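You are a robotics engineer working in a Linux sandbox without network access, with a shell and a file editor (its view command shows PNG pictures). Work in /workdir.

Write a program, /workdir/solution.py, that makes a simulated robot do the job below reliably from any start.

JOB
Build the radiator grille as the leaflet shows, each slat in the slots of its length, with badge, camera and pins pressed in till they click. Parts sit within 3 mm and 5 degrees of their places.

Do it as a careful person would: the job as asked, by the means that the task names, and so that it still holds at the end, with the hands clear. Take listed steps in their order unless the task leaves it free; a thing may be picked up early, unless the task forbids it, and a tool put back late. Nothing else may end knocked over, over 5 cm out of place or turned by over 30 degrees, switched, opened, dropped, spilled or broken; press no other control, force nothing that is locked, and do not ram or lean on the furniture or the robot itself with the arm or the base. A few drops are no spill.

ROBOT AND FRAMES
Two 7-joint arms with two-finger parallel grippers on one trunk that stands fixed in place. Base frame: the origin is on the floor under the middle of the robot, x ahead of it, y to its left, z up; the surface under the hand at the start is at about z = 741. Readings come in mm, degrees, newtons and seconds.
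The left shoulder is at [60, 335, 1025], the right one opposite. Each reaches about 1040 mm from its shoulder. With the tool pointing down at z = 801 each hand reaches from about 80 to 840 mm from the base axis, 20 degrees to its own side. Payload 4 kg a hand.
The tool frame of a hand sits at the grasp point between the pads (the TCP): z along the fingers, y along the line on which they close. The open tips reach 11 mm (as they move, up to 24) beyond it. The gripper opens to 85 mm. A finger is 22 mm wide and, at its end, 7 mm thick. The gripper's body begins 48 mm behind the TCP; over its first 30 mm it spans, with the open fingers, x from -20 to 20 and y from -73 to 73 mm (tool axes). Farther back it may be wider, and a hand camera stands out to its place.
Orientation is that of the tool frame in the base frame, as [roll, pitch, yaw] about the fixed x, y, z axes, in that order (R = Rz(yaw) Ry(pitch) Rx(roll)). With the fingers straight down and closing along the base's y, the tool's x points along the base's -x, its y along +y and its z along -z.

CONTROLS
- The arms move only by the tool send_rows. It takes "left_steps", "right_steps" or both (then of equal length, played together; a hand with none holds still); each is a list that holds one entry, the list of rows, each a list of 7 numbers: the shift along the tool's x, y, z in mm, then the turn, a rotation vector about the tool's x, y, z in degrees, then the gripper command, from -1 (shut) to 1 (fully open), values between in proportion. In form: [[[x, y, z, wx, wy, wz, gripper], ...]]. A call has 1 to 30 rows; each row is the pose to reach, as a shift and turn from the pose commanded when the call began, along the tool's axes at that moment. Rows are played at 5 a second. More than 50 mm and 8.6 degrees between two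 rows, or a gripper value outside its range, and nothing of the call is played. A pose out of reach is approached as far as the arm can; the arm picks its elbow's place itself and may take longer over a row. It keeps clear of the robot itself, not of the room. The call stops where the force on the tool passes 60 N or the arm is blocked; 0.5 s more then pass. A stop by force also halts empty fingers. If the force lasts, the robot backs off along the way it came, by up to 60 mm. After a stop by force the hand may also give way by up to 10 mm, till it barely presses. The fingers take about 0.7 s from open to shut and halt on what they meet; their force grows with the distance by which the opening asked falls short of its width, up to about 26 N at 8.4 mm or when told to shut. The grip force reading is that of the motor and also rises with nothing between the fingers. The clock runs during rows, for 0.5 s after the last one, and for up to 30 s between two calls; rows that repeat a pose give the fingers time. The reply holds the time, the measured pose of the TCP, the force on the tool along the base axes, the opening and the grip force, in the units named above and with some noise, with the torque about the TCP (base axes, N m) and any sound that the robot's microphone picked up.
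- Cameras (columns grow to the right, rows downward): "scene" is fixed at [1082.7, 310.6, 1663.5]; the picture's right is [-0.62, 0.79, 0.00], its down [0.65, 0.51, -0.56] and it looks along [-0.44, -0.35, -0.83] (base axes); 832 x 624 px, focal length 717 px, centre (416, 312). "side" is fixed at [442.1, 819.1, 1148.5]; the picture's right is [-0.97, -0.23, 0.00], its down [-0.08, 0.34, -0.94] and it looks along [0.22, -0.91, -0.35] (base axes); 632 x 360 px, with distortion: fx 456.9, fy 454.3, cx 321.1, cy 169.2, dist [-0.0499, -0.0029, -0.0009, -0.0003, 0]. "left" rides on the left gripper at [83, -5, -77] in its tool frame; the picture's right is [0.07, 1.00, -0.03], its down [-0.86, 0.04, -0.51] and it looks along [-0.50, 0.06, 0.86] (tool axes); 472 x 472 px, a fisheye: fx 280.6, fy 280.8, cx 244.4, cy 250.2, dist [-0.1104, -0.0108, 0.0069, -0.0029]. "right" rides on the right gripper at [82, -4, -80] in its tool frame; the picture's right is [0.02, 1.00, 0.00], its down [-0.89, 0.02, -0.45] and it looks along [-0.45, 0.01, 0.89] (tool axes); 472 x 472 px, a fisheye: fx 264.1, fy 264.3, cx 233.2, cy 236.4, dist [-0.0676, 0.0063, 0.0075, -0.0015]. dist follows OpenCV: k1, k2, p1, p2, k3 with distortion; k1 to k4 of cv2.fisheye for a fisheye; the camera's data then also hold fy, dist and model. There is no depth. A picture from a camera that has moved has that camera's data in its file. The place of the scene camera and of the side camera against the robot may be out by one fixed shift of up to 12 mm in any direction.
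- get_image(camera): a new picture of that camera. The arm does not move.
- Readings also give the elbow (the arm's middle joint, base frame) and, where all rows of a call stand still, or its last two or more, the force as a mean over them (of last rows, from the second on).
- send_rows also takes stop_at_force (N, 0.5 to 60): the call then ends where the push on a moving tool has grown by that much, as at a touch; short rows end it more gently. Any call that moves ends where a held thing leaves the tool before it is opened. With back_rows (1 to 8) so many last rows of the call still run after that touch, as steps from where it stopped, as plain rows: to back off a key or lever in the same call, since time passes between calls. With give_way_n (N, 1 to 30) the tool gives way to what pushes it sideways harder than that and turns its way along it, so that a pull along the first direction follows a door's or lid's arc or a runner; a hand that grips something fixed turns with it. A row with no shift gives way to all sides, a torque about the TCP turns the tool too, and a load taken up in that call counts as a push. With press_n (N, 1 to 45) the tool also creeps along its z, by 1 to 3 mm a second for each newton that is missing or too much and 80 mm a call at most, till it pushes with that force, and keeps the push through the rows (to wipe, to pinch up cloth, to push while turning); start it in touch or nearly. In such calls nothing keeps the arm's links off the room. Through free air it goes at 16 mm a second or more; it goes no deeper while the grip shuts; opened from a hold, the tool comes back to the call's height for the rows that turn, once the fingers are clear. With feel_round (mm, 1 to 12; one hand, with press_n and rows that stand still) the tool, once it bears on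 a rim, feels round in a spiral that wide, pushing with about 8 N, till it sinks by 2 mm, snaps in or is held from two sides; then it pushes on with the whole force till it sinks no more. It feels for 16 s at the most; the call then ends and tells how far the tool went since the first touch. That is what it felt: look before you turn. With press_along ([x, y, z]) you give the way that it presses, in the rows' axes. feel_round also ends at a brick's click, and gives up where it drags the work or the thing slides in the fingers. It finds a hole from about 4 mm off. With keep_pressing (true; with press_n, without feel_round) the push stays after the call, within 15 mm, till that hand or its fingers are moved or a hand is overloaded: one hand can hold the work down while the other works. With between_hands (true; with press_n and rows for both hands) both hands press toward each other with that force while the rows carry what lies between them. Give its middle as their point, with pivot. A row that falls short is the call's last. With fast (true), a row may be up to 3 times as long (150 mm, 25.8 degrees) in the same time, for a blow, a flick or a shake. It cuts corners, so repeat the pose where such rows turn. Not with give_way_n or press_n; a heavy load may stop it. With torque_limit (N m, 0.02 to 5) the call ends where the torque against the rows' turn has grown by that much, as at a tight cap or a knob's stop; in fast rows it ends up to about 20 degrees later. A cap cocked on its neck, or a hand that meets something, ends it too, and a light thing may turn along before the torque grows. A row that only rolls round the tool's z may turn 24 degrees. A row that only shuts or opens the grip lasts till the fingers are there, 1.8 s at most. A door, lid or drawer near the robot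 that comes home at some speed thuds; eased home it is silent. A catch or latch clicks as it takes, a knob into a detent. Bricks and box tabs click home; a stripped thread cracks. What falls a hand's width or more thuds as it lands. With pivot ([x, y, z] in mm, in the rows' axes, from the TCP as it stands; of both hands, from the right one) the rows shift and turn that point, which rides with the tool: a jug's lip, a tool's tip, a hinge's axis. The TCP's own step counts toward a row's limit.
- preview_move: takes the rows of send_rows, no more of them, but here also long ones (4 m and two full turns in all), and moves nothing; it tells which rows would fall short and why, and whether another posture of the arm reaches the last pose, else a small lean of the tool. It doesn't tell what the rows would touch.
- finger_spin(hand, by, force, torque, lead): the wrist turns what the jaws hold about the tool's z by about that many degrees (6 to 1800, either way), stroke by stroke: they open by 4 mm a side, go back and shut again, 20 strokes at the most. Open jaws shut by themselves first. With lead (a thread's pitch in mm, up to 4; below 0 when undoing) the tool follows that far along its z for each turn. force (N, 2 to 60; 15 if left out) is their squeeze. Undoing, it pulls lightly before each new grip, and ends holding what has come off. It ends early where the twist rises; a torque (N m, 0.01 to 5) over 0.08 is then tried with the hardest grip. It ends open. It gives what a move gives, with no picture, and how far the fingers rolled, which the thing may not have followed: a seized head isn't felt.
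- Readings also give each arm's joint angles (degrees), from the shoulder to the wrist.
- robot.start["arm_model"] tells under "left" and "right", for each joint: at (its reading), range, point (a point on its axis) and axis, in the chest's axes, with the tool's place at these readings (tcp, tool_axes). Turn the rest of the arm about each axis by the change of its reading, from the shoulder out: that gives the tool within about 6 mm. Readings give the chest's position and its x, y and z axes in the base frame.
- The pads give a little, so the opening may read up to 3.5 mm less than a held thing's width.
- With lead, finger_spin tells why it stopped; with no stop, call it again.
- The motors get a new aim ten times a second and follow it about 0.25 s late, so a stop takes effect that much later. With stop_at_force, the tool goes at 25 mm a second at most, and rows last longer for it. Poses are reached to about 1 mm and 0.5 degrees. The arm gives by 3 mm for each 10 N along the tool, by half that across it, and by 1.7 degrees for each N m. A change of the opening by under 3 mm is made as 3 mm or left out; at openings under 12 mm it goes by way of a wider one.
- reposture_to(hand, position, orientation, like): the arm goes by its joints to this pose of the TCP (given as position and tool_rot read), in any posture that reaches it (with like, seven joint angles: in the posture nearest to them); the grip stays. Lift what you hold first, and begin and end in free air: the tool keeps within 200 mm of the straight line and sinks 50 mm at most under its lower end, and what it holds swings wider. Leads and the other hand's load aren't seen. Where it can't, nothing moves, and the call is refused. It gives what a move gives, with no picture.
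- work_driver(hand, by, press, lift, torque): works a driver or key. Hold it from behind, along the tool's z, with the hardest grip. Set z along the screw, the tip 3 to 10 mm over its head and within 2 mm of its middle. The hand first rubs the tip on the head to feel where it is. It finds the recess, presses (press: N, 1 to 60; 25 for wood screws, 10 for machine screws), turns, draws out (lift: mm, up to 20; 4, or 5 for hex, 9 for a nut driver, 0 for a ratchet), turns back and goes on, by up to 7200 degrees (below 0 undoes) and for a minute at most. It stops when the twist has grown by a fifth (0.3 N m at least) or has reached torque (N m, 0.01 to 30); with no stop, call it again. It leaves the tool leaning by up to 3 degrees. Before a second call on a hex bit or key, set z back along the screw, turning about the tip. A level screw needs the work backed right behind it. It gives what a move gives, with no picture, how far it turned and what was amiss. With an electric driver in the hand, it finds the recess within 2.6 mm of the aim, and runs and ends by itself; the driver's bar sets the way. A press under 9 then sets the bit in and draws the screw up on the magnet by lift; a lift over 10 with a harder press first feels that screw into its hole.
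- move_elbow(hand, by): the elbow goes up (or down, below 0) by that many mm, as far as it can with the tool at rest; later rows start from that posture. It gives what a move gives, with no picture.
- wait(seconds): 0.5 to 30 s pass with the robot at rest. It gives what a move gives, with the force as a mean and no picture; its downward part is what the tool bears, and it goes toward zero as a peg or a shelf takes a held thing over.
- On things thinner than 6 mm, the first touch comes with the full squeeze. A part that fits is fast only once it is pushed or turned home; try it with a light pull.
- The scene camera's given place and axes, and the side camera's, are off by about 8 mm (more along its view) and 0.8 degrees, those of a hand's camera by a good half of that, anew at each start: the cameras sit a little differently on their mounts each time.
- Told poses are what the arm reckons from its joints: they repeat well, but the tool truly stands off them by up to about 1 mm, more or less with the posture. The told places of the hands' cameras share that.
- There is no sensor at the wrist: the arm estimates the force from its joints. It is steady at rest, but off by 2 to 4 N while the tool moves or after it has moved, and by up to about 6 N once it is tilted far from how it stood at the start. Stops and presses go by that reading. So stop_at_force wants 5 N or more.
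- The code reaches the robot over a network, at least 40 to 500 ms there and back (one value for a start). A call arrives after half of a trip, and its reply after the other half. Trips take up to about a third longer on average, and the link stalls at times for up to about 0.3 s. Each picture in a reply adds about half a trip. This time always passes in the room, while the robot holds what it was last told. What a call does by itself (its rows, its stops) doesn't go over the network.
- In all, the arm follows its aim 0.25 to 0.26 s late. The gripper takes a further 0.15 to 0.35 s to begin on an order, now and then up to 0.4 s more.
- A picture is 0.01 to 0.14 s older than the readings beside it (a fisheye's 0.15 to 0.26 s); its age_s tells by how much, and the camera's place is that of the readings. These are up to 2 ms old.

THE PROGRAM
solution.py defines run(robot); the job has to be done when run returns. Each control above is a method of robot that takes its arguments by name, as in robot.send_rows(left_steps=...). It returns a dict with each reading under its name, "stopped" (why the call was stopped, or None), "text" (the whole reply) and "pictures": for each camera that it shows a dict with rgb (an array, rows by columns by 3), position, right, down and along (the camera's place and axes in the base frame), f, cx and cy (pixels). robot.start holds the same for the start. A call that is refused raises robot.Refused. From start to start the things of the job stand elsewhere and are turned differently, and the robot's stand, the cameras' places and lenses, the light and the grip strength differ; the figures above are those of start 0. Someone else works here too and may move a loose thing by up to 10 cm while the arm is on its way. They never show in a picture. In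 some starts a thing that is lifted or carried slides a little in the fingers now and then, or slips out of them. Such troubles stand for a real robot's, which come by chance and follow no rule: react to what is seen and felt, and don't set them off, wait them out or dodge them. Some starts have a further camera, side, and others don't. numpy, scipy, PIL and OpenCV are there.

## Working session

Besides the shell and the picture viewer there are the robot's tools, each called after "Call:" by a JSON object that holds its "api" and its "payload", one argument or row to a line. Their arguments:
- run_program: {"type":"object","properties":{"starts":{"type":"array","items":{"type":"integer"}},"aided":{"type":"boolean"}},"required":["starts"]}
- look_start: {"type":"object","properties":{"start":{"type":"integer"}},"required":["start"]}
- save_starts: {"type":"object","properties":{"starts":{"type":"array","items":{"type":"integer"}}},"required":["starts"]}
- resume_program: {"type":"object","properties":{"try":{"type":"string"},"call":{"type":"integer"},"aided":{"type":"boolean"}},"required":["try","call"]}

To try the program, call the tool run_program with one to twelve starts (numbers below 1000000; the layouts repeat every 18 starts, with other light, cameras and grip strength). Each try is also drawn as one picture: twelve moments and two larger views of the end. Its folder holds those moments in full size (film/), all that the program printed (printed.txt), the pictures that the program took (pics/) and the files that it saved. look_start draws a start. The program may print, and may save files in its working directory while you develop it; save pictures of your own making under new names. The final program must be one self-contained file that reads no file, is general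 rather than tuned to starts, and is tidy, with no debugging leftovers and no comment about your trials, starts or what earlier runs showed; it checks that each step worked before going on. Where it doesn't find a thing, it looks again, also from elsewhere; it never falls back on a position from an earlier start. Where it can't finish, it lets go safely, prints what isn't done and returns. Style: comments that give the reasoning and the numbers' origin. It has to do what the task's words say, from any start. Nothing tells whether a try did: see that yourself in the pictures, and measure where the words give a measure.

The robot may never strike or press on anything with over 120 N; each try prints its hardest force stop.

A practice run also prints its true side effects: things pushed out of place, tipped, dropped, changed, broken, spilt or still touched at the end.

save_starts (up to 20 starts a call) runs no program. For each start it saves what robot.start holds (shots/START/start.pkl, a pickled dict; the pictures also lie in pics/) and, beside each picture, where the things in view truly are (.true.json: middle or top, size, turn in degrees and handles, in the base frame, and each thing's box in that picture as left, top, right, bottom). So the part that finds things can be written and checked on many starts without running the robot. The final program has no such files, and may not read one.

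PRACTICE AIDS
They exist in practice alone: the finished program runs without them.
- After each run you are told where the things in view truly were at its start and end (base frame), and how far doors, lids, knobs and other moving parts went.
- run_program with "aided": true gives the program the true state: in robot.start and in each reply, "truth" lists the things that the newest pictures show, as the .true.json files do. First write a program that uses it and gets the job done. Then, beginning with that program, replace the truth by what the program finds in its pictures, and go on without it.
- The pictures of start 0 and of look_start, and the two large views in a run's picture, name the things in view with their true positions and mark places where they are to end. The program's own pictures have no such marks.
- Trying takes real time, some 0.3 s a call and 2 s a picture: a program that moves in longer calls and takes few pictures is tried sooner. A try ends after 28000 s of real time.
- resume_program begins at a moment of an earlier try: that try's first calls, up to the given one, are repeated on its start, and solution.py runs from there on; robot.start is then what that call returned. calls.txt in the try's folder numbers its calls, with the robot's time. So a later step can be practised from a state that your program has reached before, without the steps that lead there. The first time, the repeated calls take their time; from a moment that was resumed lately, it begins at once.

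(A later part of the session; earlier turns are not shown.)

```bash
cd /workdir && cat src/70_job.py
```

```text
# ----------------------------------------------------------------------------------------------
# The job
# ----------------------------------------------------------------------------------------------

LEANS = (15, 20, 25, 30, 35, 40, 45)
CARRY = 20.0         # mm a row with a part in the hand: if it slips, it isn't thrown far
ROUNDS = 50          # tries at one seat, the steps of a recovery included
SCANS = 8            # searches of the whole table for one part
# Tries at a fallen part: how far along and across it from its middle, and the spare opening. Of a
# slat in the grille only the chrome shows; its 11 mm foot may lie to either side of that.
GRABS = ((0, 0, 10), (0, 0, 32), (12, 5, 22), (-12, -5, 22))


def pinch(width, lowest, ahead=0.0, lean=15.0, yaw=0.0):
    """The tool's pose, in a level frame, that has the fingers' lowest corner at this height."""
    axes = tool_axes(0, lean)
    tips = np.array([ahead, 0, lowest + PAD_HALF * abs(axes[2, 0])])
    return Frame([0, 0, 0], turn(yaw)) * Frame(tips - axes[:, 2] * tip_length(width), axes)


class Trip:
    """A part's way to its seat, kept till it is known what came of it."""

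    def __init__(self, seat, before, target):
        self.seat, self.target = seat, target
        self.before = before       # a picture of the empty seat
        self.arrived = False       # the part has left the hand at its seat
        self.lost = False          # if it isn't seated, there is no telling where it is
        self.digs = 0              # tries at getting it out of the grille again


class Job:
    """The work itself: each seat is tried till its part is known to be in."""

    def __init__(self, robot):
        self.robot = robot
        self.hands = [Hand(robot, "left"), Hand(robot, "right")]
        self.seats = leaflet_steps()
        self.scene = Scene(self.hands, self.seats)
        self.trip = None           # the last part's trip, while its end is unknown

    def begin(self):
        """Brings the hands round and surveys the table, from other spots if that fails."""
        for hand in self.hands:
            hand.face_forward()
            hand.park()
        for _ in range(3):
            try:
                return self.scene.survey()
            except Failed as trouble:
                print(f"Looking again: {trouble}.")
        raise Failed("the work isn't found")

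    def build(self):
        """Works on the first empty seat, so that no step begins before the last one is done."""
        tries = collections.Counter()
        while seat := next((seat for seat in self.seats if not seat.filled), None):
            tries[seat] += 1
            if tries[seat] > ROUNDS or self.scene.scans > SCANS:
                raise Failed(f"the {seat.kind} couldn't be fitted")
            try:
                self.attempt(seat)
            except (Failed, self.robot.Refused) as trouble:
                print(f"{seat.kind}: {trouble}; trying again.")
                self.clear_hands()
            if seat.filled:
                self.scene.mishap, self.scene.scans = None, 0
                note(checkpoint(self))

    def attempt(self, seat):
        """Fills the seat, or takes the next step toward having its part stand ready."""
        scene = self.scene
        thing = scene.surround if seat.kind == "surround" else scene.choose(seat)
        if self.trip:
            self.confirm(self.trip)
        elif not thing:
            scene.scan()
        elif seat.kind == "surround":
            self.fit_surround(seat)
        elif thing.awkward or thing.rest != UPRIGHT or thing.kind != seat.kind:
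            self.make_ready(thing)
        else:
            self.fit_part(seat, thing)

    def use(self, hand):
        """Gets the other hand out of this one's way."""
        other = next(other for other in self.hands if other is not hand)
        other.park()
        return other

    def clear_hands(self):
        """Sets down what a hand still holds, and parks both."""
        for hand in self.hands:
            try:
                if hand.holds:
                    self.use(hand)
                    self.put_aside(hand, hand.aim.R)
            except (Failed, self.robot.Refused) as trouble:
                print(f"While clearing the {hand.name} hand: {trouble}.")
        for hand in self.hands:
            try:
                if hand.opening == 0:
                    hand.release()
                hand.park()
            except (Failed, self.robot.Refused) as trouble:
                print(f"While parking the {hand.name} hand: {trouble}.")

    # -- one part into its seat ----------------------------------------------------------------

    def grip_on(self, kind, lean, yaw=0.0):
        return pinch(*np.multiply(GRIPS[kind], self.scene.scale), lean, yaw)

    def plan(self, seat, thing):
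        """The hand, and its lean and yaw on the part, that reach both the part and its seat."""
        yaws = (0, 20, -20) if thing.kind == "pin" else (0,)
        ways = [(hand, lean, yaw) for hand in self.hands for lean in LEANS for yaw in yaws
                if all(hand.reaches(pose * self.grip_on(thing.kind, lean, yaw))
                       for pose in (thing.place, self.scene.pose_of(hand, seat)))]
        if not ways:
            thing.awkward = True
            raise Failed("no hand reaches both the part and its seat")
        # As upright and straight as may be, and rather with the hand on the part's own side.
        return min(ways, key=lambda way: way[1] + abs(way[2]) / 5
                   + 6 * (way[0].side * thing.place.p[1] < 0))

    def fit_part(self, seat, thing):
        """Fits a standing part. It is looked at last, as someone may have moved it meanwhile."""
        scene, kind = self.scene, seat.kind
        if not thing.sure:
            thing.place = Frame(thing.place.p, turn(wrap(thing.place.yaw, 180)))
        hand, lean, yaw = self.plan(seat, thing)
        self.use(hand)
        before, target = scene.sight(hand, seat, hand.base.yaw + yaw, lean)
        seen = scene.inspect(hand, thing, thing.place.yaw + yaw, lean)
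        change = thing.place.inverse() * seen.place
        if (seen.kind, seen.rest, seen.awkward) != (kind, UPRIGHT, False):
            raise Failed("from close by the part looks different")
        if norm(change.p) > 12 or abs(change.yaw) > 12:
            raise Failed("the part has been moved")
        grip = self.grip_on(kind, lean, yaw)
        self.take(hand, seen, seen.place * grip, GRIPS[kind][0] * scene.scale)
        # The pads centre the part between them; along them it stays where the hand found it.
        grip = grip * Frame((seen.place * grip).local(hand.pose.p) * [1, 0, 1])
        trip = self.trip = Trip(seat, before, target)
        try:
            self.deliver(hand, seat, grip.inverse(), target)
        except Dropped as trouble:
            print(f"{kind}: {trouble}.")
        scene.mishap = hand.pose.p
        stayed, trip.arrived = (norm((hand.pose.p - (end * grip).p)[:2]) < 25
                                for end in (seen.place, target))
        trip.lost = not stayed
        if stayed:                 # it has most likely dropped back onto its place
            scene.things.append(seen)
        hand.release(9 if kind in ROUND else 4.5)
        self.confirm(trip)

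    def confirm(self, trip):
        """Makes sure that the part is seated, or else that it doesn't stay in the grille."""
        scene, seat, hand = self.scene, trip.seat, trip.before.hand
        self.use(hand)
        if trip.arrived and seat.kind in ROUND and self.press_home(hand, seat.kind, trip.target):
            seat.filled, self.trip = True, None
            return
        hand.travel(trip.before.tool, OPEN)
        after = hand.look()
        if trip.arrived and seat.kind not in ROUND and self.is_seated(after, seat):
            seat.filled, self.trip = True, None
            return
        trip.arrived = False
        stray = scene.stray(trip.before, after, seat.kind)
        note("LOST", seat.kind, tr(trip.target.p, seat.kind))
        if stray and trip.digs < 2 * len(GRABS):
            self.dig_out(trip, stray)
            return
        if trip.digs:
            self.audit()
        self.trip = None
        if trip.lost and not (trip.digs and scene.choose(seat)):
            scene.scan()

    def take(self, hand, thing, pose, width):
        """Shuts the fingers on a part that stands free, and checks that they hold it."""
        # Where a neighbour is in one finger's way, that finger keeps closer to the part.
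        for aside, room in ((0, 8), (2, 6), (-2, 6)):
            goal = pose * Frame([0, aside, 0])
            hand.move(goal.moved(35 * UP), opening=width + room)
            hand.feel(goal, step=4)
            if hand.pose.p[2] < pose.p[2] + 3:
                break
            hand.rise(pose.p[2] + 40 - hand.pose.p[2])
        else:
            thing.awkward = True
            raise Failed("the fingers met something on the way down")
        self.scene.forget(thing)
        hand.grip(0)
        note("grip", hand.gap, width, hand.pose.p - pose.p)
        if abs(hand.gap - width) > 3:           # more than the pads' give explains
            hand.grip(width + 8)
            hand.rise(40)
            self.scene.things.append(thing)
            raise Failed("the fingers didn't shut on the part")

    def deliver(self, hand, seat, held, target):
        """Carries the part round the base to its gate, and from there into its seat."""
        scene, kind = self.scene, seat.kind
        # Its foot passes 4 mm over the seated slats, or over the seated pins once there are any.
        height = scene.table + (49 if kind in ROUND else 42) * scene.scale
        self.draw_clear(hand, (hand.aim * held)(SHAPES[kind].edges[:, 0] * scene.scale))
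        start = (hand.aim * held).at_height(height)
        gate = Frame(hand.base(seat.gate * scene.scale), target.R).at_height(height)
        way = [start, *(Frame(spot, target.R).at_height(height)
                        for spot in scene.way_round(start.p, gate.p)), gate]
        hand.move(start * held.inverse(), step=10)
        hand.move(*(pose * held.inverse() for pose in way[1:]), step=CARRY)
        held = self.check_hold(hand, kind, held)
        over, goal = (pose * held.inverse() for pose in (target.at_height(height), target))
        hand.move(over, step=CARRY)
        hand.clicked = False
        for along in (-0.2, -1.2, 0.8):         # a slot leaves a tab about 0.5 mm either way
            if self.insert(hand, kind, goal.moved(along * target.R[:, 0])):
                return
            hand.rise(over.p[2] - hand.pose.p[2])
        raise Failed("it doesn't go into its seat")

    def draw_clear(self, hand, outline):
        """Slides what the hand holds out from under the base's edge, so that it can be lifted."""
        shift = self.scene.way_out(outline)
        if shift.any():
            note("DRAW", shift)
            hand.move(hand.aim.moved(shift), step=5)

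    def check_hold(self, hand, kind, held):
        """The part's pose in the hand, by a picture. Between flat pads it slides along x and z."""
        view = hand.look()
        guess = hand.pose * held
        still, slid = (Fit([view], SHAPES[kind], guess, self.scene.scale, doubt, reaches)
                       for doubt, reaches in (((0.3, 0.5, 0.2, 0, 0, 0.3), (1.5, 1)),
                                              ((3, 0.5, 2, 0, 0, 0.3), (5, 3, 1.5, 1))))
        note("HOLD", guess.inverse() * still.pose, still.score, guess.inverse() * slid.pose, 0, slid.score, guess.p, tr(guess.p + 10 * UP))
        return hand.pose.inverse() * (slid if slid.score > still.score + 0.1 else still).pose

    def insert(self, hand, kind, goal):
        """Lowers the held part into its slot or hole; tells whether it went in."""
        depth = (stem(kind) if kind in ROUND else -SLOT_FLOOR) * self.scene.scale
        # The slots' and holes' chamfers lead a part in best the way that the arm creeps.
        aim = goal.moved(0.6 * hand.inward())
        hand.move(aim.moved((depth + 3) * UP), step=CARRY)
        # A stem's barb meets the hole's throat 3 to 6 mm in. Pushing on straight down from there
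        # would let the arm creep and lever the part out of the fingers.
        hand.feel(aim.moved((depth - 6.5 if kind in ROUND else -1) * UP), step=1.5)
        note("INSERT", hand.pose.p - goal.p - (kind in ROUND) * depth * UP)
        if hand.pose.p[2] - goal.p[2] > (depth - 2 if kind in ROUND else 3):
            hand.feel_round()
            note("FELT", hand.pose.p - goal.p - (kind in ROUND) * depth * UP)
        if kind in ROUND and hand.pose.p[2] - goal.p[2] < depth - 2:
            hand.push(17)                       # the barb takes up to 12 N to get through
            note("PUSHED", hand.pose.p - goal.p)
            # The slant leaves the arm strained by about 1 mm, which would spin the part on release.
            hand.move(hand.aim.moved(-hand.inward()))
        return hand.pose.p[2] - goal.p[2] < 0.55 * depth

    def probe(self, hand, spot):
        """Comes down on a spot with the shut fingertips; returns how far above it they stop."""
        edge = Frame([PAD_HALF - 1, 0, -TIP])           # the TCP, from the tips' lower edge
        # The slanted way is over the spot at 4 mm, midway through a round part's last stretch.
        poses = (Frame(spot + 4 * UP, tool_axes(hand.base.yaw, lean)) * edge for lean in LEANS)
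        pose = next((pose for pose in poses if hand.reaches(pose)), None)
        if not pose:
            raise Failed("a seat is out of reach")
        back = -hand.downward()
        hand.move(pose.moved(31 * back), opening=0)
        hand.move(pose.moved(14 * back), step=10)
        hand.feel(pose.moved(-12 * back))
        note("PROBE", "x", hand.pose.p[2] - pose.p[2] + 4)
        return hand.pose.p[2] - pose.p[2] + 4

    def press_home(self, hand, kind, target):
        """Presses ever harder till the part has clicked and its top is down where it belongs."""
        crown = target([0, 0, tallness(kind) * self.scene.scale])
        # Press fits take up to 42 N, and the force is known only to 6 N.
        for force in (28, 40, 51, 51, None):
            proud = self.probe(hand, crown)
            # If no click was heard, it has to have borne the hardest push.
            home = abs(proud) < (3.5 if hand.clicked else 0 if force else 1.5)
            if home or not force or not -3.5 < proud < 17:
                hand.rise(35)
                return home
            hand.push(force)
            note("PRESS", force, hand.pose([1 - PAD_HALF, 0, TIP]) - crown, hand.force)
            hand.rise(35)

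    def is_seated(self, view, seat):
        """Judges a slat or the bar by a picture or, if glare spoils that, by touching both ends."""
        if self.scene.shows_seated([view], seat):
            return True
        hand, scale = view.hand, self.scene.scale
        end = SHAPES[seat.kind].edges[:, 0, 0].max() - 17
        for x in (end, -end):
            spot = np.multiply([x, 0, CRESTS[seat.kind]], scale)
            proud = self.probe(hand, self.scene.pose_of(hand, seat)(spot))
            hand.rise(35)
            if abs(proud) > 2:
                return False
        return True

    def audit(self):
        """After fishing a part out of the grille: are the others still in their seats?"""
        scene = self.scene
        for seat in self.loosely_seated():
            hand = self.nearest_hand(scene.base(seat.place))
            pose = scene.pose_of(hand, seat)
            if not self.is_seated(hand.look_at(pose.p + 5 * UP, pose.yaw), seat):
                seat.filled = False
                self.lift_out(seat)

    def loosely_seated(self):
        """The filled seats of the slats and the bar, as long as no surround holds them down."""
        filled = [seat for seat in self.seats if seat.filled]
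        return filled if all(seat.kind in CRESTS for seat in filled) else []

    # -- the surround, with both hands ---------------------------------------------------------

    def fit_surround(self, seat):
        """Lays the surround on by its two ends; held at one place, it would tip in the fingers."""
        scene, scale = self.scene, self.scene.scale
        lies, scene.surround = scene.surround, None
        width = GRIPS["surround"][0] * scale
        # Midway between its inner and its outer edge.
        ends = {hand: Frame([0, hand.side * 170.5 * scale, 0]) for hand in self.hands}
        grips = {hand: end * self.grip_on("surround", 15) for hand, end in ends.items()}
        poses = {}
        for hand in self.hands:
            hand.park()
        for hand, end in ends.items():
            view = hand.look_at(lies(0.85 * end.p + [15, 0, 0]), lies.yaw)
            fit = Fit([view], SURROUND, lies, scale, (3, 3, 0, 0, 0, 0.3))
            note("SUR", fit.pose, fit.score, tr(lies.p, "surround"))
            if fit.score < 0.4:
                raise Failed("it isn't where it was")
            poses[hand] = fit.pose
        overlap = norm(scene.way_out(scene.outline(lies, SURROUND_OUTER)))
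        if overlap and lies.p[2] < scene.table + 5:
            self.pull_out(poses, overlap)
            return
        for hand in self.hands:
            hand.move((poses[hand] * grips[hand]).moved(35 * UP), opening=width + 12)
        for hand in self.hands:
            hand.feel(poses[hand] * grips[hand], step=4)
        scene.mishap = lies.p
        try:
            grip_with(self.hands, 0)
            if any(abs(hand.gap - width) > 3 for hand in self.hands):
                raise Failed("the fingers didn't shut on both its ends")
            grips = {hand: poses[hand].inverse() * hand.aim for hand in self.hands}
            targets = {hand: scene.pose_of(hand, seat) for hand in self.hands}
            height = max(scene.table + 44 * scale, lies.p[2] + 20)     # 6 mm over the slats
            self.carry_both(grips, {hand: poses[hand].at_height(height) for hand in poses}, 10)
            self.carry_both(grips, {hand: targets[hand].at_height(height) for hand in poses}, 15)
            self.carry_both(grips, {hand: targets[hand].moved(-2 * UP) for hand in poses}, 2,
                            stop_at_force=12)
            note("LAID", [(hand.pose.p - (targets[hand] * grips[hand]).p).round(1).tolist() for hand in poses])
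        except Failed:                         # an end that is still held is set down, not dropped
            for hand in self.hands:
                if hand.holds:
                    hand.feel(hand.aim.at_height(scene.table + TIP))
            raise
        finally:
            grip_with(self.hands, width + 6)
            for hand in self.hands:
                hand.rise(40)
        views = [hand.look_at(targets[hand](0.7 * end.p), hand.base.yaw)
                 for hand, end in ends.items()]
        seat.filled = all(scene.shows_seated([view], seat) for view in views)

    def pull_out(self, poses, overlap):
        """Slides the surround out from under the base's edge, after which it is looked for anew.

        It can sit tighter there than the pads hold, so the shut fingers hook into its opening.
        """
        scale, hooks = self.scene.scale, {}
        for hand, pose in poses.items():
            hooks[hand] = pose * Frame([0, 120 * scale * hand.side, 0]) * pinch(0, 3, 15 * scale, 0)
            hand.move(hooks[hand].moved(40 * UP), opening=0)
            if hand.feel(hooks[hand], step=4):
                hooks[hand] = hand.aim.moved(2 * UP)
        way, far = -pose.R[:, 0], overlap + 17 * scale     # the hooks have some 14 mm of play
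        for pull in np.arange(5, far + 36, 5):             # 36 mm more strain an arm by 50 N
            goals = {hand: hook.moved(pull * way) for hand, hook in hooks.items()}
            if play({hand: [goal] * 2 for hand, goal in goals.items()}):
                break
            for hand, goal in goals.items():
                hand.aim = goal
            note("PULL", pull, far, [((h.pose.p - hooks[h].p).round(1).tolist(), h.force.round().tolist()) for h in hooks])
            if all((hand.pose.p - hook.p) @ way > far for hand, hook in hooks.items()):
                break
        play({hand: [blend(hand.aim, hand.pose.moved(-3 * way), k / 6) for k in range(1, 7)]
              for hand in hooks})
        for hand in hooks:
            hand.rise(40)

    def carry_both(self, grips, goals, step, **options):
        """Moves what both hands hold to its goal, which each hand reckons in its own way."""
        flip = Frame([0, 0, 0], FINGERS_DOWN)           # blend() takes poses that point down
        ways = {hand: (hand.aim * grips[hand].inverse() * flip, goals[hand] * flip)
                for hand in grips}
        distance = max(norm((goals[hand] * grips[hand]).p - hand.aim.p) for hand in grips)
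        angle = max(norm(tool_angles(a.R) - tool_angles(b.R)) for a, b in ways.values())
        parts = [*shares(distance, angle, step, True), 1, 1]
        trouble = play({hand: [blend(*way, share) * flip * grips[hand] for share in parts]
                        for hand, way in ways.items()}, **options)
        if trouble and not options:
            raise Failed(f"the hands didn't get there ({trouble})")

    # -- parts that have fallen ----------------------------------------------------------------

    def nearest_hand(self, spot):
        hand = min(self.hands, key=lambda hand: norm(hand.shoulder - spot))
        self.use(hand)
        return hand

    def make_ready(self, thing):
        """Brings a part that doesn't stand free and upright one step nearer to that."""
        scene = self.scene
        hand, awkward = self.nearest_hand(thing.place.p), thing.awkward and thing.sure
        thing = scene.inspect(hand, thing)
        thing.awkward |= awkward
        if thing.rest == UPRIGHT and not thing.awkward:
            return
        # The hand's yaw for righting it: a head has to point away, a slat's top to the other hand.
        heading = wrap(thing.place.yaw + 180 * (thing.rest[1] == -90 * hand.side))
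        if thing.rest == ON_HEAD:
            heading = 0
        free = scene.lies_free(hand, thing)
        if free and not thing.kind:        # like a slat on its head, which topples at 23 degrees
            self.fetch_out(thing, -thing.place.yaw, 35)
        elif thing.awkward or thing.rest == UPRIGHT or not free or abs(heading) > 30:
            self.fetch_out(thing, -heading if thing.kind else 0)
        elif thing.kind in ROUND:
            self.stand_up(hand, thing, heading)
        else:
            self.hand_over(hand, thing, heading)

    def dig_out(self, trip, stray):
        """Grabs once at a part that lies in the grille, or lifts a slat out of that grab's way."""
        scene = self.scene
        way = ahead, aside, room = GRABS[trip.digs % len(GRABS)]
        width = min(stray.width * scene.scale, 50)
        span = [PAD_HALF + 2, (width + room) / 2 + 8]
        for seat in self.loosely_seated()[::-1]:
            pose = scene.pose_of(trip.before.hand, seat)
            points = stray.place.local(pose(stencil(seat.kind, UPRIGHT)[1] * scene.scale))[:, :2]
            in_the_way = (np.abs(points - [ahead, aside]) < span).all(1).any()
            beneath = (np.abs(points) < [35, 2]).all(1).any()
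            if seat.kind in SLAT_LENGTHS and in_the_way and not beneath:
                seat.filled = False
                seat.filled = not self.lift_out(seat)
                if not seat.filled:
                    return
        trip.digs += 1
        self.grab(stray.place, width, way, girth(trip.seat.kind) * scene.scale + 3)

    def fetch_out(self, thing, by, roll=0.0):
        """Brings a thing on the table to a free spot, turned and rolled by so much."""
        self.scene.forget(thing)
        place, width = self.scene.handle(thing)
        if not any(self.grab(place, width, way, OPEN, by, roll) for way in GRABS):
            raise Failed("the fingers get no hold of the fallen part")

    def lift_out(self, seat):
        """Takes a slat or the bar out of its seat again; tells whether it came."""
        width = GRIPS[seat.kind][0] * self.scene.scale
        return self.grab(self.scene.pose_of(self.hands[0], seat), width, GRABS[0], width + 3)

    def grab(self, place, width, way, widest, by=0.0, roll=0.0):
        """Takes what is at a place, as deep as the fingers get; tells if it was put aside."""
        scene, (ahead, aside, room) = self.scene, way
        hand, yaw = self.nearest_hand(place.p), wrap(place.yaw, 180)
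        place = Frame(place.p, turn(yaw)).at_height(scene.table) * Frame([ahead, aside, 0])
        poses = (place * pinch(width, 1.5, 0, lean) for lean in (0, 8, *LEANS))
        pose = next((pose for pose in poses if hand.reaches(pose) and scene.has_room(pose)), None)
        if not pose:
            return False
        hand.travel(pose.moved(65 * scene.scale * UP), min(width + room, OPEN))
        if hand.feel(pose, 8, step=3):
            hand.move(hand.pose.moved(1.5 * UP))
        hand.grip(0)
        note("FETCH", hand.pose.p - pose.p, hand.gap)
        # What is wider than the part can be has a neighbour or the surround in it as well.
        if not hand.holds or hand.gap > widest:
            hand.release()
            return False
        if hand.pose.p[2] < pose.p[2] + 8:     # it lies on the table, and may be held by its end
            self.draw_clear(hand, hand.pose(lifted(box(-80, 80, 20), TIP)))
        lean = tool_angles(pose.R)[1]
        self.put_aside(hand, tool_axes(np.clip(wrap(yaw + by), -135, 135), lean, -roll * hand.side))
        return True

    def put_aside(self, hand, axes):
        """Turns the tool to these axes and sets what it holds down on a free spot, by touch."""
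        scene = self.scene
        spot = scene.free_spot(hand)
        down = Frame(spot - axes[:, 2] * tip_length(hand.gap), axes)
        try:
            # Low and clear of the grille, in case it falls again.
            height = max(hand.pose.p[2] + 15, scene.table + TIP + 70 * scene.scale)
            high = hand.aim.at_height(height)
            if hand.feel(high, 12, 5):
                hand.release()
                raise Failed("what the fingers hold is stuck")
            back = high.moved([min(0, scene.base.p[0] - 190 - high.p[0]), 0, 0])
            hand.move(back, down.at_height(height), down.moved(40 * UP), step=CARRY)
            hand.feel(down, 8, step=3)
        finally:
            scene.mishap = hand.pose.p
        hand.grip(hand.gap + 14)
        hand.rise(45)
        scene.inspect(hand, Thing(None, Frame(spot)))

    def hand_over(self, giver, thing, heading):
        """Stands a lying slat or bar up. One hand can roll only 45 degrees near the table, so the
        two meet in a V: one holds it by foot and top, the other takes it by its sides."""
        scene, scale, kind = self.scene, self.scene.scale, thing.kind
        taker = self.use(giver)
        thickness, width = tallness(kind) * scale + 1, GRIPS[kind][0] * scale
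        place = Frame(thing.place.p, turn(heading))
        lying = place * Frame([0, giver.side * thickness / 2, width / 2],
                              turn(0, 0, 90 * giver.side))
        # The pads are 22 mm wide, so 14 mm to either side of the middle leaves 6 mm between them.
        pose = place * pinch(thickness, max(1.5, width - 20), 14, 0)
        grip = pinch(width, GRIPS[kind][1] * scale, -14)
        self.take(giver, thing, pose, thickness)
        scene.mishap = pose.p
        meeting = Frame([500, 150 * giver.side, scene.table + 110], turn(0, 0, 45 * giver.side))
        giver.travel(meeting * lying.inverse() * pose, step=CARRY)
        scene.mishap = meeting.p
        goal = taker.base * giver.base.inverse() * meeting * grip
        taker.travel(goal * Frame([0, 0, -70]), width + 14)
        taker.move(goal * Frame([0, 0, -25]))
        taker.feel(goal, step=3)
        taker.grip(0)
        note("HANDOVER", taker.pose.p - goal.p, taker.gap, width)
        keeper, other = (taker, giver) if abs(taker.gap - width) < 3 else (giver, taker)
        other.grip(other.gap + 12)
        other.move(other.aim * Frame([0, 0, -70]), step=10)
        other.park()
        self.put_aside(keeper, grip.R if keeper is taker else FINGERS_DOWN)

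    def stand_up(self, hand, thing, heading):
        """Swings a fallen round part onto its stem, or from its head onto its side.

        The hand takes the head from beyond it, leaning back as far as its camera clears the table.
        Swung forward it lies nearly flat, which the arm reaches only from the side.
        """
        tilt, ahead = (98, -8) if thing.rest == ON_HEAD else (-thing.rest[0], 3)
        width = GRIPS[thing.kind][0] * self.scene.scale
        pose = pinch(width, 1, ahead, -28, heading).moved(thing.place.at_height(self.scene.table).p)
        self.take(hand, thing, pose, width)
        self.put_aside(hand, tool_axes(-70 * hand.side, tilt - 28))


def run(robot):
    job = Job(robot)
    try:
        job.begin()
        job.build()
    except Exception as trouble:               # whatever stops the work, the hands are cleared
        print(f"Stopping: {trouble}.")
        note(_tb.format_exc())
    job.clear_hands()
    missing = [seat.kind for seat in job.seats if not seat.filled]
    print("Not fitted: " + ", ".join(missing) if missing else "The grille is built.")
    note(verdict(job))
```

```bash
cd /workdir && ls runs/036_start17 runs/036_start17/pics | head -40; cat dev/pv.py; cat dev/x2.py; grep -n "def way_out" -A22 src/60_scene.py; grep -n "BASE_OUT\|SURROUND_OUTER\|SURROUND_INNER\|NOSE" src/*.py
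```

```text
runs/036_start17:
calls.txt
film
film.png
log.pkl
notes.txt
pics
printed.txt
solution.py
state.pkl

runs/036_start17/pics:
000_left.json
000_left.png
000_right.json
000_right.png
000_scene.json
000_scene.png
000_side.json
000_side.png
011_left.json
011_left.png
014_left.json
014_left.png
016_left.json
016_left.png
019_left.json
019_left.png
021_left.json
021_left.png
024_left.json
024_left.png
026_left.json
026_left.png
029_left.json
029_left.png
031_left.json
031_left.png
034_left.json
034_left.png
"""pv.py RUN:call[:u0,v0,u1,v1] ... montage of the pictures at (or just before) those calls -> v/a.png"""
import sys; sys.path.insert(0,'dev')
from lib import *
ims=[]
for a in sys.argv[1:]:
    p=a.split(':'); r=Replay(p[0]); i=max(k for k in r.files if k+1<=int(p[1]))
    im=np.array(Image.open(r.files[i]).convert('RGB')); b=list(map(int,p[2].split(','))) if len(p)>2 else (86,60,386,360)
    im=cv2.resize((255*(im[b[1]:b[3],b[0]:b[2]]/255.)**.65).astype(np.uint8),(600,600),interpolation=cv2.INTER_CUBIC)
    cv2.putText(im,f'{p[0]}:{i+1}',(4,16),0,.5,(255,255,0)); ims.append(im)
while len(ims)%2: ims.append(ims[0]*0)
Image.fromarray(np.vstack([np.hstack(ims[i:i+2]) for i in range(0,len(ims),2)])).save('v/a.png')

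def run(robot):
    """surround only"""
    job = Job(robot); job.begin()
    job.seats[:] = [s for s in job.seats if s.kind == 'surround']
    job.build(); job.clear_hands(); print('The grille: surround is on')
260:    def way_out(self, points):
261-        """The least shift that brings the points 4 mm out from under the base's overhang."""
262-        ways = lifted(circle(1, step=3), 0)
263-        base = self.outline(self.base, BASE_OUTLINE)
264-        overlaps = (base @ ways.T).max(0) + 4 - (points @ ways.T).min(0)
265-        return max(overlaps.min(), 0) * ways[overlaps.argmin()]
266-
267-    def has_room(self, pose):
268-        """Whether the hand stays clear of the leaflet, which leans back 30 degrees."""
269-        # The fingertips, the knuckles' two faces and the camera: x, half the width, z.
270-        bulk = ((12, 30, 24), (25, 75, -48), (-25, 75, -48), (108, 25, -60))
271-        corners = [(x, y, z) for x, half, z in bulk for y in (-half, half)]
272-        x, y, z = self.base.at_height(self.table).local(pose(corners)).T
273-        return bool(np.all((x < 16 * self.scale + 5 + z / 2) | (np.abs(y) > 230)))
274-
275-    def fixtures(self, chart):
276-        """Masks what stands fixed on the table: the base and the racks."""
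277-        return np.any([chart.mask(self.outline(pose, outline), 1) for pose, outline in
278-                       zip([self.base] * 3 + self.racks,
279-                           [BASE_OUTLINE, *LUGS, *(outline for outline, _ in RACKS)])], 0)
280-
281-    def handle(self, thing):
282-        """Where to take a thing so that the fingers best pass the fixtures, and its width there."""
src/45_parts.py:14:BASE_OUTLINE = mirrored([(16, 165.2), (-2.9, 184.2), (-43.1, 184.2), (-63.4, 173.9), (-87.4, 123.4),
src/45_parts.py:22:SURROUND_OUTER = mirrored([(63.6, 162.3), (47.3, 178.5), (9.8, 178.5), (-6.6, 170.3), (-30, 121),
src/45_parts.py:24:SURROUND_INNER = mirrored([(47.3, 155), (41.5, 161), (13.6, 161), (4.5, 156), (-13.5, 119),
src/45_parts.py:44:    return Shape(outline=[rim(BASE_OUTLINE, 2.5, spacing=5)],
src/45_parts.py:57:SURROUND = Shape(shine=[rim(SURROUND_OUTER, SURROUND_TOP, spacing=4),
src/45_parts.py:58:                        rim(SURROUND_INNER[::-1], SURROUND_TOP, spacing=4)],
src/45_parts.py:97:        edge = np.interp(-abs(y), -BASE_OUTLINE[2:8, 1], BASE_OUTLINE[2:8, 0])
src/50_chart.py:197:        scale = blob.length / np.ptp(BASE_OUTLINE[:, 1])
src/50_chart.py:201:            origin = [blob.width / 2 - BASE_OUTLINE[:, 0].max() * scale, 0, BASE_TOP * scale]
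src/50_chart.py:224:    edges = np.vstack([rim(SURROUND_OUTER, 0), rim(SURROUND_INNER[::-1], 0)])
src/50_chart.py:245:    beside = (np.abs(x - BAR_X) < 90) & (np.abs(y) > BASE_OUTLINE[:, 1].max() + 40)
src/60_scene.py:94:            known |= chart.mask(self.outline(self.base, BASE_OUTLINE), 14)
src/60_scene.py:96:            known |= (chart.mask(self.outline(self.surround, SURROUND_OUTER), 6)
src/60_scene.py:97:                      & ~chart.mask(self.outline(self.surround, SURROUND_INNER), -6))
src/60_scene.py:108:        outward = unit((BASE_OUTLINE - [BAR_X, 0]) * [7, 1])
src/60_scene.py:109:        outline = self.outline(self.base, BASE_OUTLINE + 2 * outward)
src/60_scene.py:238:        base = chart.mask(self.outline(self.base, BASE_OUTLINE), -3)
src/60_scene.py:263:        base = self.outline(self.base, BASE_OUTLINE)
src/60_scene.py:279:                           [BASE_OUTLINE, *LUGS, *(outline for outline, _ in RACKS)])], 0)
src/60_scene.py:306:            taken |= chart.mask(self.outline(self.surround, SURROUND_OUTER))
src/70_job.py:342:        overlap = norm(scene.way_out(scene.outline(lies, SURROUND_OUTER)))
```

```bash
cd /workdir && cat src/20_hand.py
```

```text
# ----------------------------------------------------------------------------------------------
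# Hands
# ----------------------------------------------------------------------------------------------

OPEN = 85.0          # widest opening
PAD_HALF = 11.0      # half a finger's width
TIP = 24.0           # the shut fingertips beyond the TCP
FINGER = 13.0        # a finger's thickness just behind its thin tip
WRIST = 310.0        # from the TCP back to the wrist joint (arm_model)
REACH = (275, 716)   # shoulder to wrist with the elbow bent between 140 and 25 degrees
EYE = (82, 0, -80)   # the hand camera in the tool's frame
TOUCH = 10.0         # a push that stands clear of the force estimate's 2 to 4 N of error
CREEP = 0.3          # pushed up, the arm yields about its shoulder: outward too, by this share
CRUISE = 880.0       # at this height the fingers pass 50 mm or more over the work
BACK_LINE = 720.0    # on the robot's side of this x the hand is clear of the leaflet and the can
ROW_MM, ROW_DEGREES, ROWS = 45.0, 8.0, 30   # within the limits of send_rows


def tip_length(gap):
    """The fingertips draw back by 13 mm as they open, most of it near the end."""
    return TIP - 13 * (gap / OPEN) ** 3


def blend(a, b, share):
    """A pose between two others. Blending the angles keeps the wrist from its stop at yaw 180."""
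    start, end = tool_angles(a.R), tool_angles(b.R)
    return Frame(a.p + (b.p - a.p) * share, tool_axes(*(start + (end - start) * share)))


def shares(distance, angle, step, ease):
    """The parts of a way that are done after each row; easing out keeps the arm from swinging."""
    count = max(1, math.ceil(distance / step), math.ceil(angle / ROW_DEGREES))
    ending = [count - 0.4, count - 0.1] if ease and distance / count > 12 else []
    return np.array([*range(1, count), *ending, count]) / count


class Hand:
    """One arm with its gripper and camera."""

    def __init__(self, robot, name):
        self.robot, self.name = robot, name
        self.side = 1 if name == "left" else -1
        self.opening, self.holds = OPEN, False
        self.read(robot.start)
        self.aim = self.pose                   # the commanded pose, from which rows are reckoned
        self.shoulder = np.add(robot.start["chest position"],
                               robot.start["arm_model"][name]["point"][1])
        self.mounts = []                       # the camera's told place on the hand, per picture
        self.correction = Frame([0, 0, 0])     # its true place against the told one
        self.base = None                       # the grille's base, as this arm reckons it
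        self.clicked = False                   # the part that it is fitting has snapped in

    def read(self, reply):
        name = self.name
        axes = Rotation.from_euler("xyz", reply[name + "_tool_rot"], degrees=True).as_matrix()
        self.pose = Frame(reply[name + "_position"], axes)
        self.gap = reply[name + "_finger_gap"]
        self.force = np.array(reply.get(name + "_mean force", reply[name + "_force"]), float)
        self.joints = reply[name + "_joint angles"]

    def slack(self, pose):
        """By how many mm the wrist is inside its comfortable range at this pose."""
        span = norm(pose([0, 0, -WRIST]) - self.shoulder)
        return min(span - REACH[0], REACH[1] - span)

    def reaches(self, pose):
        """Whether it can come down to this pose from above, with the last joint off its stop."""
        slack = min(self.slack(pose), self.slack(pose.moved(50 * UP)))
        return abs(tool_angles(pose.R)[0]) < 140 and slack > 0

    def within_reach(self, pose):
        """The pose, shifted if need be; the elbow's stops lie 20 mm beyond REACH."""
        arm = pose([0, 0, -WRIST]) - self.shoulder
        span = np.clip(norm(arm), REACH[0] - 15, REACH[1] + 15)
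        return pose.moved(unit(arm) * span - arm)

    def inward(self):
        """The level direction to the shoulder. Loaded from below, the arm creeps the other way."""
        return unit((self.shoulder - self.pose.p) * [1, 1, 0])

    def rows(self, poses):
        """The poses in the form that send_rows takes."""
        grip = float(np.clip(2 * self.opening / OPEN - 1, -1, 1))
        steps = [self.aim.inverse() * pose for pose in poses]
        return [[*step.p.tolist(), *Rotation.from_matrix(step.R).as_rotvec(degrees=True).tolist(),
                 grip] for step in steps]

    def path(self, goals, step):
        """Poses, at most step mm apart, that lead through the goals."""
        poses = []
        for last, goal in zip([self.aim, *goals], goals):
            # The way bulges round what is out of reach, so its fastest stretch sets the count.
            way = [self.within_reach(blend(last, goal, k / 16)) for k in range(17)]
            bits = [a.inverse() * b for a, b in zip(way, way[1:])]
            distance = 16 * max(norm(bit.p) for bit in bits)
            angle = 16 * np.degrees(Rotation.from_matrix([bit.R for bit in bits]).magnitude().max())
            poses += [self.within_reach(blend(last, goal, share))
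                      for share in shares(distance, angle, step, goal is goals[-1])]
        return poses

    def move(self, *goals, opening=None, step=ROW_MM):
        """Goes through free air by way of these poses, and comes to rest."""
        if opening is not None:
            self.opening = opening
        trouble = play({self: self.path(goals, step) + [self.within_reach(goals[-1])] * 2})
        if trouble:
            raise Failed(f"the {self.name} hand didn't get there ({trouble})")

    def feel(self, goal, force=TOUCH, step=2.0):
        """Goes slowly toward the goal; tells whether a touch stopped it."""
        return bool(play({self: self.path([goal], step)}, stop_at_force=force))

    def travel(self, goal, opening=None, step=ROW_MM):
        """Goes up, across and down; far places are entered and left straight along x."""
        start, height = self.aim, max(goal.p[2], CRUISE)
        way = [start.at_height(height)] if start.p[2] < CRUISE - 20 else []
        if abs(goal.p[1] - start.p[1]) > 60:
            way += [Frame([BACK_LINE, end.p[1], height], end.R)
                    for end in (start, goal) if end.p[0] > BACK_LINE]
        self.move(*way, goal.at_height(height), goal, opening=opening, step=step)

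    def downward(self):
        """The way to push straight down: slanted so as to offset the arm's creeping."""
        return CREEP * self.inward() - UP

    def push(self, force):
        """Pushes down till the force has grown by so much, and eases off."""
        depth = 15 + 1.3 * force               # the outstretched arm yields 1.3 mm a newton
        self.feel(self.aim.moved(depth * self.downward()), force, max(2, depth / (ROWS - 2)))

    def feel_round(self):
        """Searches 3 mm round the spot for where the held part sinks in."""
        way = unit(0.1 * self.inward() - UP)
        if not play({self: [self.aim] * 20}, press_n=TOUCH, feel_round=3,
                    press_along=(way @ self.aim.R).tolist()):
            self.push(6)                       # after a touch the commanded pose is known again

    def rise(self, by):
        """Leaves a touch slowly, up along the pads, and learns the commanded pose anew."""
        across = self.pose.R[:, 1]
        self.move(self.pose.moved(by * unit(UP - across[2] * across)), step=10)
        self.aim = self.pose

    def grip(self, opening):
        grip_with([self], opening)

    def release(self, by=4.5):
        """Opens, by no more than there is room for between the slats, and draws off."""
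        self.grip(min(self.gap + by, OPEN))
        self.rise(35)

    def face_forward(self):
        """Makes the half turn from the rest pose, away from the last joint's nearer stop."""
        model = self.robot.start["arm_model"][self.name]
        sense = np.sign(np.dot(model["axis"][6], model["tool_axes"][2]))
        by = min((self.pose.yaw + k for k in (-360, 0, 360)),
                 key=lambda angle: abs(self.joints[6] + sense * angle))
        # Rows that only roll may turn 24 degrees each; two more let the arm come to rest.
        rows = [[0, 0, 0, 0, 0, by * min(k / 12, 1), 1] for k in range(1, 15)]
        self.read(self.robot.send_rows(**{self.name + "_steps": [rows]}))
        self.aim = self.pose

    def park(self):
        """Rises, waits at its own side, and brings a strayed elbow back up."""
        home = Frame([440, 500 * self.side, 960], tool_axes(0, 15))
        if norm(self.pose.p - home.p) > 10:
            self.travel(home)
        if abs(self.joints[2]) > 35:           # the third joint is at 0 with the elbow on top
            try:
                self.read(self.robot.reposture_to(
                    hand=self.name, position=home.p.tolist(), orientation=[180, -15, 0],
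                    like=[-25, 15, 0, 110, 0, 40, 20]))
                self.aim = self.pose
            except self.robot.Refused:
                pass                           # the posture it has will do as well

    def look(self):
        picture = self.robot.get_image(camera=self.name)["pictures"][self.name]
        view = View(picture, self)
        self.mounts.append(self.pose.inverse() * view.told)
        # The camera's place is told without noise, so with the mean mount it gives the finer pose.
        mount = Frame(np.mean([m.p for m in self.mounts], 0),
                      Rotation.from_matrix([m.R for m in self.mounts]).mean().as_matrix())
        self.pose = view.tool = view.told * mount.inverse()
        return view

    def look_from(self, spot, yaw, lean):
        self.travel(eye_pose(spot, yaw, lean), OPEN)
        return self.look()

    def look_at(self, spot, yaw=0.0, lean=15.0):
        """A close picture from as straight above as the fingers and the arm's reach allow.

        From there an error in height doesn't show sideways, and an error of the camera's aim is
        the same for a part and its seat. At 180 mm the fingers are still clear of the work.
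        """
        for lean in sorted(range(-10, 51, 5), key=lambda other: abs(other - lean)):
            eye = spot + turn(yaw, max(0, lean - 25)) @ UP * 180
            if self.slack(eye_pose(eye, yaw, lean)) > -15:
                return self.look_from(eye, yaw, lean)
        raise Failed(f"the {self.name} hand can't get over {np.round(spot)}")


def play(paths, **options):
    """Plays equally long lists of poses, one per hand; returns why it ended early, if it did."""
    robot, count = next((hand.robot, len(poses)) for hand, poses in paths.items())
    for first in range(0, count, ROWS):
        last = min(first + ROWS, count)
        steps = {hand.name + "_steps": [hand.rows(poses[first:last])]
                 for hand, poses in paths.items()}
        reply = robot.send_rows(**steps, **options)
        trouble = reply["stopped"] or next((key for key in reply if "out of reach" in key), None)
        holders = [hand for hand in paths if hand.holds]
        for hand, poses in paths.items():
            hand.read(reply)
            hand.clicked |= "snap" in reply.get("heard", "")
            # The tool lands about 0.3 mm from its aim by chance; only more tells of a new aim.
            astray = trouble or norm(hand.pose.p - poses[last - 1].p) > 4
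            hand.aim = blend(poses[last - 1], hand.pose, 1.0 if astray else 0.25)
            slipped = trouble and "left the tool" in trouble and f"{hand.name} hand" in trouble
            if slipped or hand.gap < 2:
                hand.holds = False
        if not all(hand.holds for hand in holders):
            raise Dropped("it slipped out of the fingers")
        if trouble:
            return trouble
    return None


def grip_with(hands, opening):
    """Sets the fingers' opening. They hold something if they are told to shut but stay apart."""
    for hand in hands:
        hand.opening, hand.holds = opening, False
    play({hand: [hand.aim] * 3 for hand in hands})
    for hand in hands:
        hand.holds = opening == 0 and hand.gap > 2


def eye_pose(spot, yaw, lean):
    """The tool's pose that puts its camera at this spot."""
    axes = tool_axes(yaw, lean)
    return Frame(np.asarray(spot, float) - axes @ EYE, axes)
```

```bash
cd /workdir && sed -n 1,60p src/45_parts.py; python dev/pv.py 036_start17:80 036_start17:82; python dev/calls.py 036_start17 83-100; ls runs/036_start17/film
```

```text
# ----------------------------------------------------------------------------------------------
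# The grille, in mm at scale 1, as measured in close pictures. All parts share one scale.
# ----------------------------------------------------------------------------------------------

# Base coordinates: x away from the robot, origin on the base's top, midway along the line on
# which the far slots end.
BASE_TOP = 23.0                                  # over the table
SLAT_LENGTHS = {"longest slat": 94.2, "long slat": 87.9, "medium slat": 80.0, "short slat": 70.2,
                "shortest slat": 59.1}
# The pairs of slots, from the middle outward: their y, and the distance between their ends.
SLOTS = [(40.2 + 25 * i, length + 1.8) for i, length in enumerate(SLAT_LENGTHS.values())]
SLOT_FLOOR = -8.0                                # where the foot of a seated slat or bar is
PIN_HOLES = [(5.2, 0.0), (-90.6, 80.8), (-90.6, -80.8), (5.2, 127.7), (5.2, -127.7)]
BASE_OUTLINE = mirrored([(16, 165.2), (-2.9, 184.2), (-43.1, 184.2), (-63.4, 173.9), (-87.4, 123.4),
                         (-102.2, 82.3), (-114.1, 38.5), (-119.3, 0)])
LUGS = [box(-118, 36, 13) + [0, y] for y in (-119, 119)]     # by which it is screwed to the table
BAR_X, BAR_TOP = -51.5, 18.5
BAR_BODY = mirrored([(38.8, 15.4), (37.3, 18.8), (33.8, 20.2),
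                     (-33.8, 20.2), (-37.3, 18.8), (-38.8, 15.4)])
BAR_HOLES = {"badge": (15.2, 4.7), "camera": (-24.0, 5.5)}   # x on the bar, radius
SURROUND_X, SURROUND_FOOT, SURROUND_TOP = -52.3, 1.2, 11.0
SURROUND_OUTER = mirrored([(63.6, 162.3), (47.3, 178.5), (9.8, 178.5), (-6.6, 170.3), (-30, 121),
                           (-46.5, 77.6), (-56.2, 37.9), (-62, 0)])
SURROUND_INNER = mirrored([(47.3, 155), (41.5, 161), (13.6, 161), (4.5, 156), (-13.5, 119),
                           (-28.8, 79.4), (-39.7, 38.8), (-46, 0)])
# The two wooden racks: their outline, and the parts along their y.
RACKS = [(box(-16.5, 16.5, 84), [("pin", 31.8 * k) for k in range(-2, 3)]),
         (box(-23, 23, 57) + [0, 3], [("camera", -27.8), ("badge", 27.8)])]
RACK_FLOOR = 5.0                                 # of their holes, over the table


def hole(x, y, radius, z):
    return rim(circle(radius, x, y)[::-1], z)


def base_shape():
    """Its outline, its pin holes, and its opening with a notch for each tab."""
    far, near = [(0, 9.4), (-6.5, 9.4)], [(-96.5, 5.6), (2 * BAR_X, 5.6)]
    for y, length in SLOTS:
        far += [(-6.5, y - 3.8), (0, y - 3.8), (0, y + 3.8), (-6.5, y + 3.8)]
        notch = mirrored([(6.5 - length, 7), (6.5 - length, 3.8), (-length, 3.8)])
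        near = [*notch + [0, y], *near]
    opening = mirrored(far + [(-6.5, 159.2), (-44, 159.2)] + near)
    return Shape(outline=[rim(BASE_OUTLINE, 2.5, spacing=5)],
                 crease=[rim(opening[::-1], 0), *(hole(x, y, 3.2, 0)[::2] for x, y in PIN_HOLES)])


def slat_shape(length):
    """A black strip whose ends are the tabs, a black foot, and the chrome with its bright ridge."""
    end = length / 2
    return Shape(Prism(box(-end, end, 2.7), 2, 9), Prism(box(12 - end, end - 12, 4.5), 0, 11),
                 Prism(box(12 - end, end - 12, 4.5), 11, 21, CHROME),
                 shine=[rim(box(13.7 - end, end - 13.7, 3.5), 21.5, spacing=3)])


BASE = base_shape()
SURROUND = Shape(shine=[rim(SURROUND_OUTER, SURROUND_TOP, spacing=4),
                        rim(SURROUND_INNER[::-1], SURROUND_TOP, spacing=4)],
                 spot=[hole(x - SURROUND_X, y, 3.5, SURROUND_TOP) for x, y in PIN_HOLES])
# A loose part's origin is under its middle, at its lowest point.
83 left 6 {} t 206.7 [547.6, 46.9, 814.7] [179.8, -0.2, -4.6] F [0.0, -1.1, -1.3] T [0.07, -0.02, 0.05] gap 0.0 
84 left 10 {'stop_at_force': 10.0} t 209.5 [548.0, 46.7, 774.5] [179.8, -0.2, -4.6] F [-0.7, -0.8, 0.8] T [-0.06, -0.13, 0.06] gap 0.0 
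85 right 6 {} t 211.6 [527.0, -217.2, 814.9] [-179.9, 0.0, -4.6] F [-0.2, -0.9, 0.4] T [0.04, -0.17, 0.17] gap 0.0 
86 right 11 {'stop_at_force': 10.0} t 214.6 [527.4, -217.8, 774.1] [-179.9, 0.1, -4.7] F [0.5, 0.5, 0.1] T [0.03, -0.24, 0.3] gap 0.0 
87 left 2 {} t 215.8 [542.5, 46.3, 774.7] [179.9, 0.3, -4.6] F [-0.1, 0.3, -0.9] T [-0.03, 0.03, -0.11] gap 0.0 
87 right 2 {} t 215.8 [522.4, -217.1, 775.6] [-179.9, 0.0, -4.6] F [0.2, 0.8, -0.4] T [-0.02, -0.22, 0.17] gap 0.0 
88 left 2 {} t 217.0 [538.3, 47.2, 775.5] [179.9, 0.3, -4.6] F [-0.4, 0.4, -1.1] T [0.01, -0.02, -0.18] gap 0.0 
88 right 2 {} t 217.0 [517.5, -216.5, 775.2] [-179.9, 0.0, -4.6] F [-0.2, 0.1, 0.7] T [0.05, -0.23, 0.17] gap 0.0 
89 left 2 {} t 218.2 [533.2, 47.5, 775.3] [179.8, 0.2, -4.6] F [0.7, -1.1, -0.9] T [0.01, -0.04, -0.13] gap 0.0 
89 right 2 {} t 218.2 [512.6, -216.3, 775.1] [-179.9, -0.1, -4.6] F [2.3, -0.2, -0.2] T [0.12, -0.21, 0.26] gap 0.0 
90 left 2 {} t 219.4 [532.5, 47.7, 775.5] [179.7, -0.3, -4.5] F [7.1, -2.9, -3.0] T [0.03, -0.08, -0.16] gap 0.0 
90 right 2 {} t 219.4 [512.0, -216.3, 775.1] [-179.8, -0.7, -4.6] F [7.5, -0.2, -2.5] T [0.14, -0.53, 0.18] gap 0.0 
91 left 2 {} t 220.6 [532.0, 47.9, 775.7] [179.6, -0.9, -4.4] F [15.1, -4.7, -4.7] T [0.14, -0.01, -0.2] gap 0.0 
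91 right 2 {} t 220.6 [511.4, -216.4, 775.4] [-179.7, -1.2, -4.6] F [13.6, -0.6, -5.3] T [0.15, -0.6, 0.19] gap 0.0 
92 left 2 {} t 221.8 [531.5, 48.1, 776.0] [179.3, -1.6, -4.3] F [21.1, -7.2, -7.4] T [0.12, -0.41, -0.19] gap 0.0 
92 right 2 {} t 221.8 [511.1, -216.4, 775.6] [-179.6, -2.0, -4.7] F [21.5, -1.4, -7.9] T [0.12, -0.73, 0.22] gap 0.0 
93 left 2 {} t 223.0 [531.2, 48.1, 776.2] [179.3, -2.2, -4.3] F [26.8, -7.4, -9.4] T [0.16, -0.57, -0.22] gap 0.0 
93 right 2 {} t 223.0 [510.7, -216.6, 775.7] [-179.6, -2.5, -4.7] F [27.3, -2.2, -7.7] T [0.14, -0.7, 0.2] gap 0.0 
94 left 2 {} t 224.2 [531.0, 48.3, 776.3] [179.1, -3.0, -3.9] F [30.4, -5.6, -10.9] T [0.01, -0.67, -0.28] gap 0.0 
94 right 2 {} t 224.2 [510.3, -216.6, 776.0] [-179.4, -3.4, -4.8] F [30.3, -2.4, -8.1] T [0.06, -0.62, 0.23] gap 0.0 
95 left 2 {} t 225.4 [530.7, 48.3, 776.5] [179.0, -3.7, -3.8] F [32.7, -5.2, -10.3] T [0.37, -0.65, -0.31] gap 0.0 
95 right 2 {} t 225.4 [509.9, -216.3, 776.2] [-179.4, -4.1, -4.8] F [30.3, -3.4, -8.6] T [0.04, -0.59, 0.23] gap 0.0 
96 left 2 {} t 226.8 [530.3, 48.4, 776.5] [178.8, -4.5, -3.7] F [34.4, -2.0, -11.2] T [0.16, -0.72, -0.36] gap 0.0 
96 right 2 {} t 226.8 [509.2, -215.9, 777.0] [-179.3, -5.0, -4.8] F [29.5, -2.3, -9.8] T [-0.27, -0.72, 0.22] gap 0.0 
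97 left 2 {} t 228.4 [529.6, 45.8, 778.9] [178.2, -5.9, -3.8] F [1.6, -1.6, -3.0] T [-0.1, -0.22, -0.27] gap 0.0 stopped in row 2 (left hand): the arm wa
97 right 2 {} t 228.4 [508.6, -212.5, 779.4] [-179.0, -6.5, -4.2] F [2.8, -0.4, -1.9] T [0.23, -0.19, 0.11] gap 0.0 stopped in row 2 (left hand): the arm wa
98 left 6 {} t 230.4 [531.1, 45.5, 779.4] [178.4, -5.3, -3.7] F [0.6, -0.3, -0.9] T [-0.06, 0.06, -0.24] gap 0.0 
98 right 6 {} t 230.4 [510.7, -213.9, 779.5] [-179.0, -6.1, -4.4] F [-0.4, 0.6, 0.1] T [-0.2, -0.12, 0.1] gap 0.0 
99 left 7 {} t 232.6 [530.8, 46.5, 820.0] [178.5, -4.9, -3.7] F [-0.1, -0.2, -1.1] T [-0.01, 0.0, -0.28] gap 0.0 
100 right 7 {} t 234.8 [510.2, -214.7, 820.0] [-179.0, -6.0, -4.4] F [0.2, -1.4, -0.8] T [0.17, 0.04, 0.06] gap 0.0 
00_0s.png
01_38s.png
02_63s.png
03_97s.png
04_142s.png
05_235s.png
06_292s.png
07_405s.png
08_504s.png
09_693s.png
10_810s.png
11_937s.png
```

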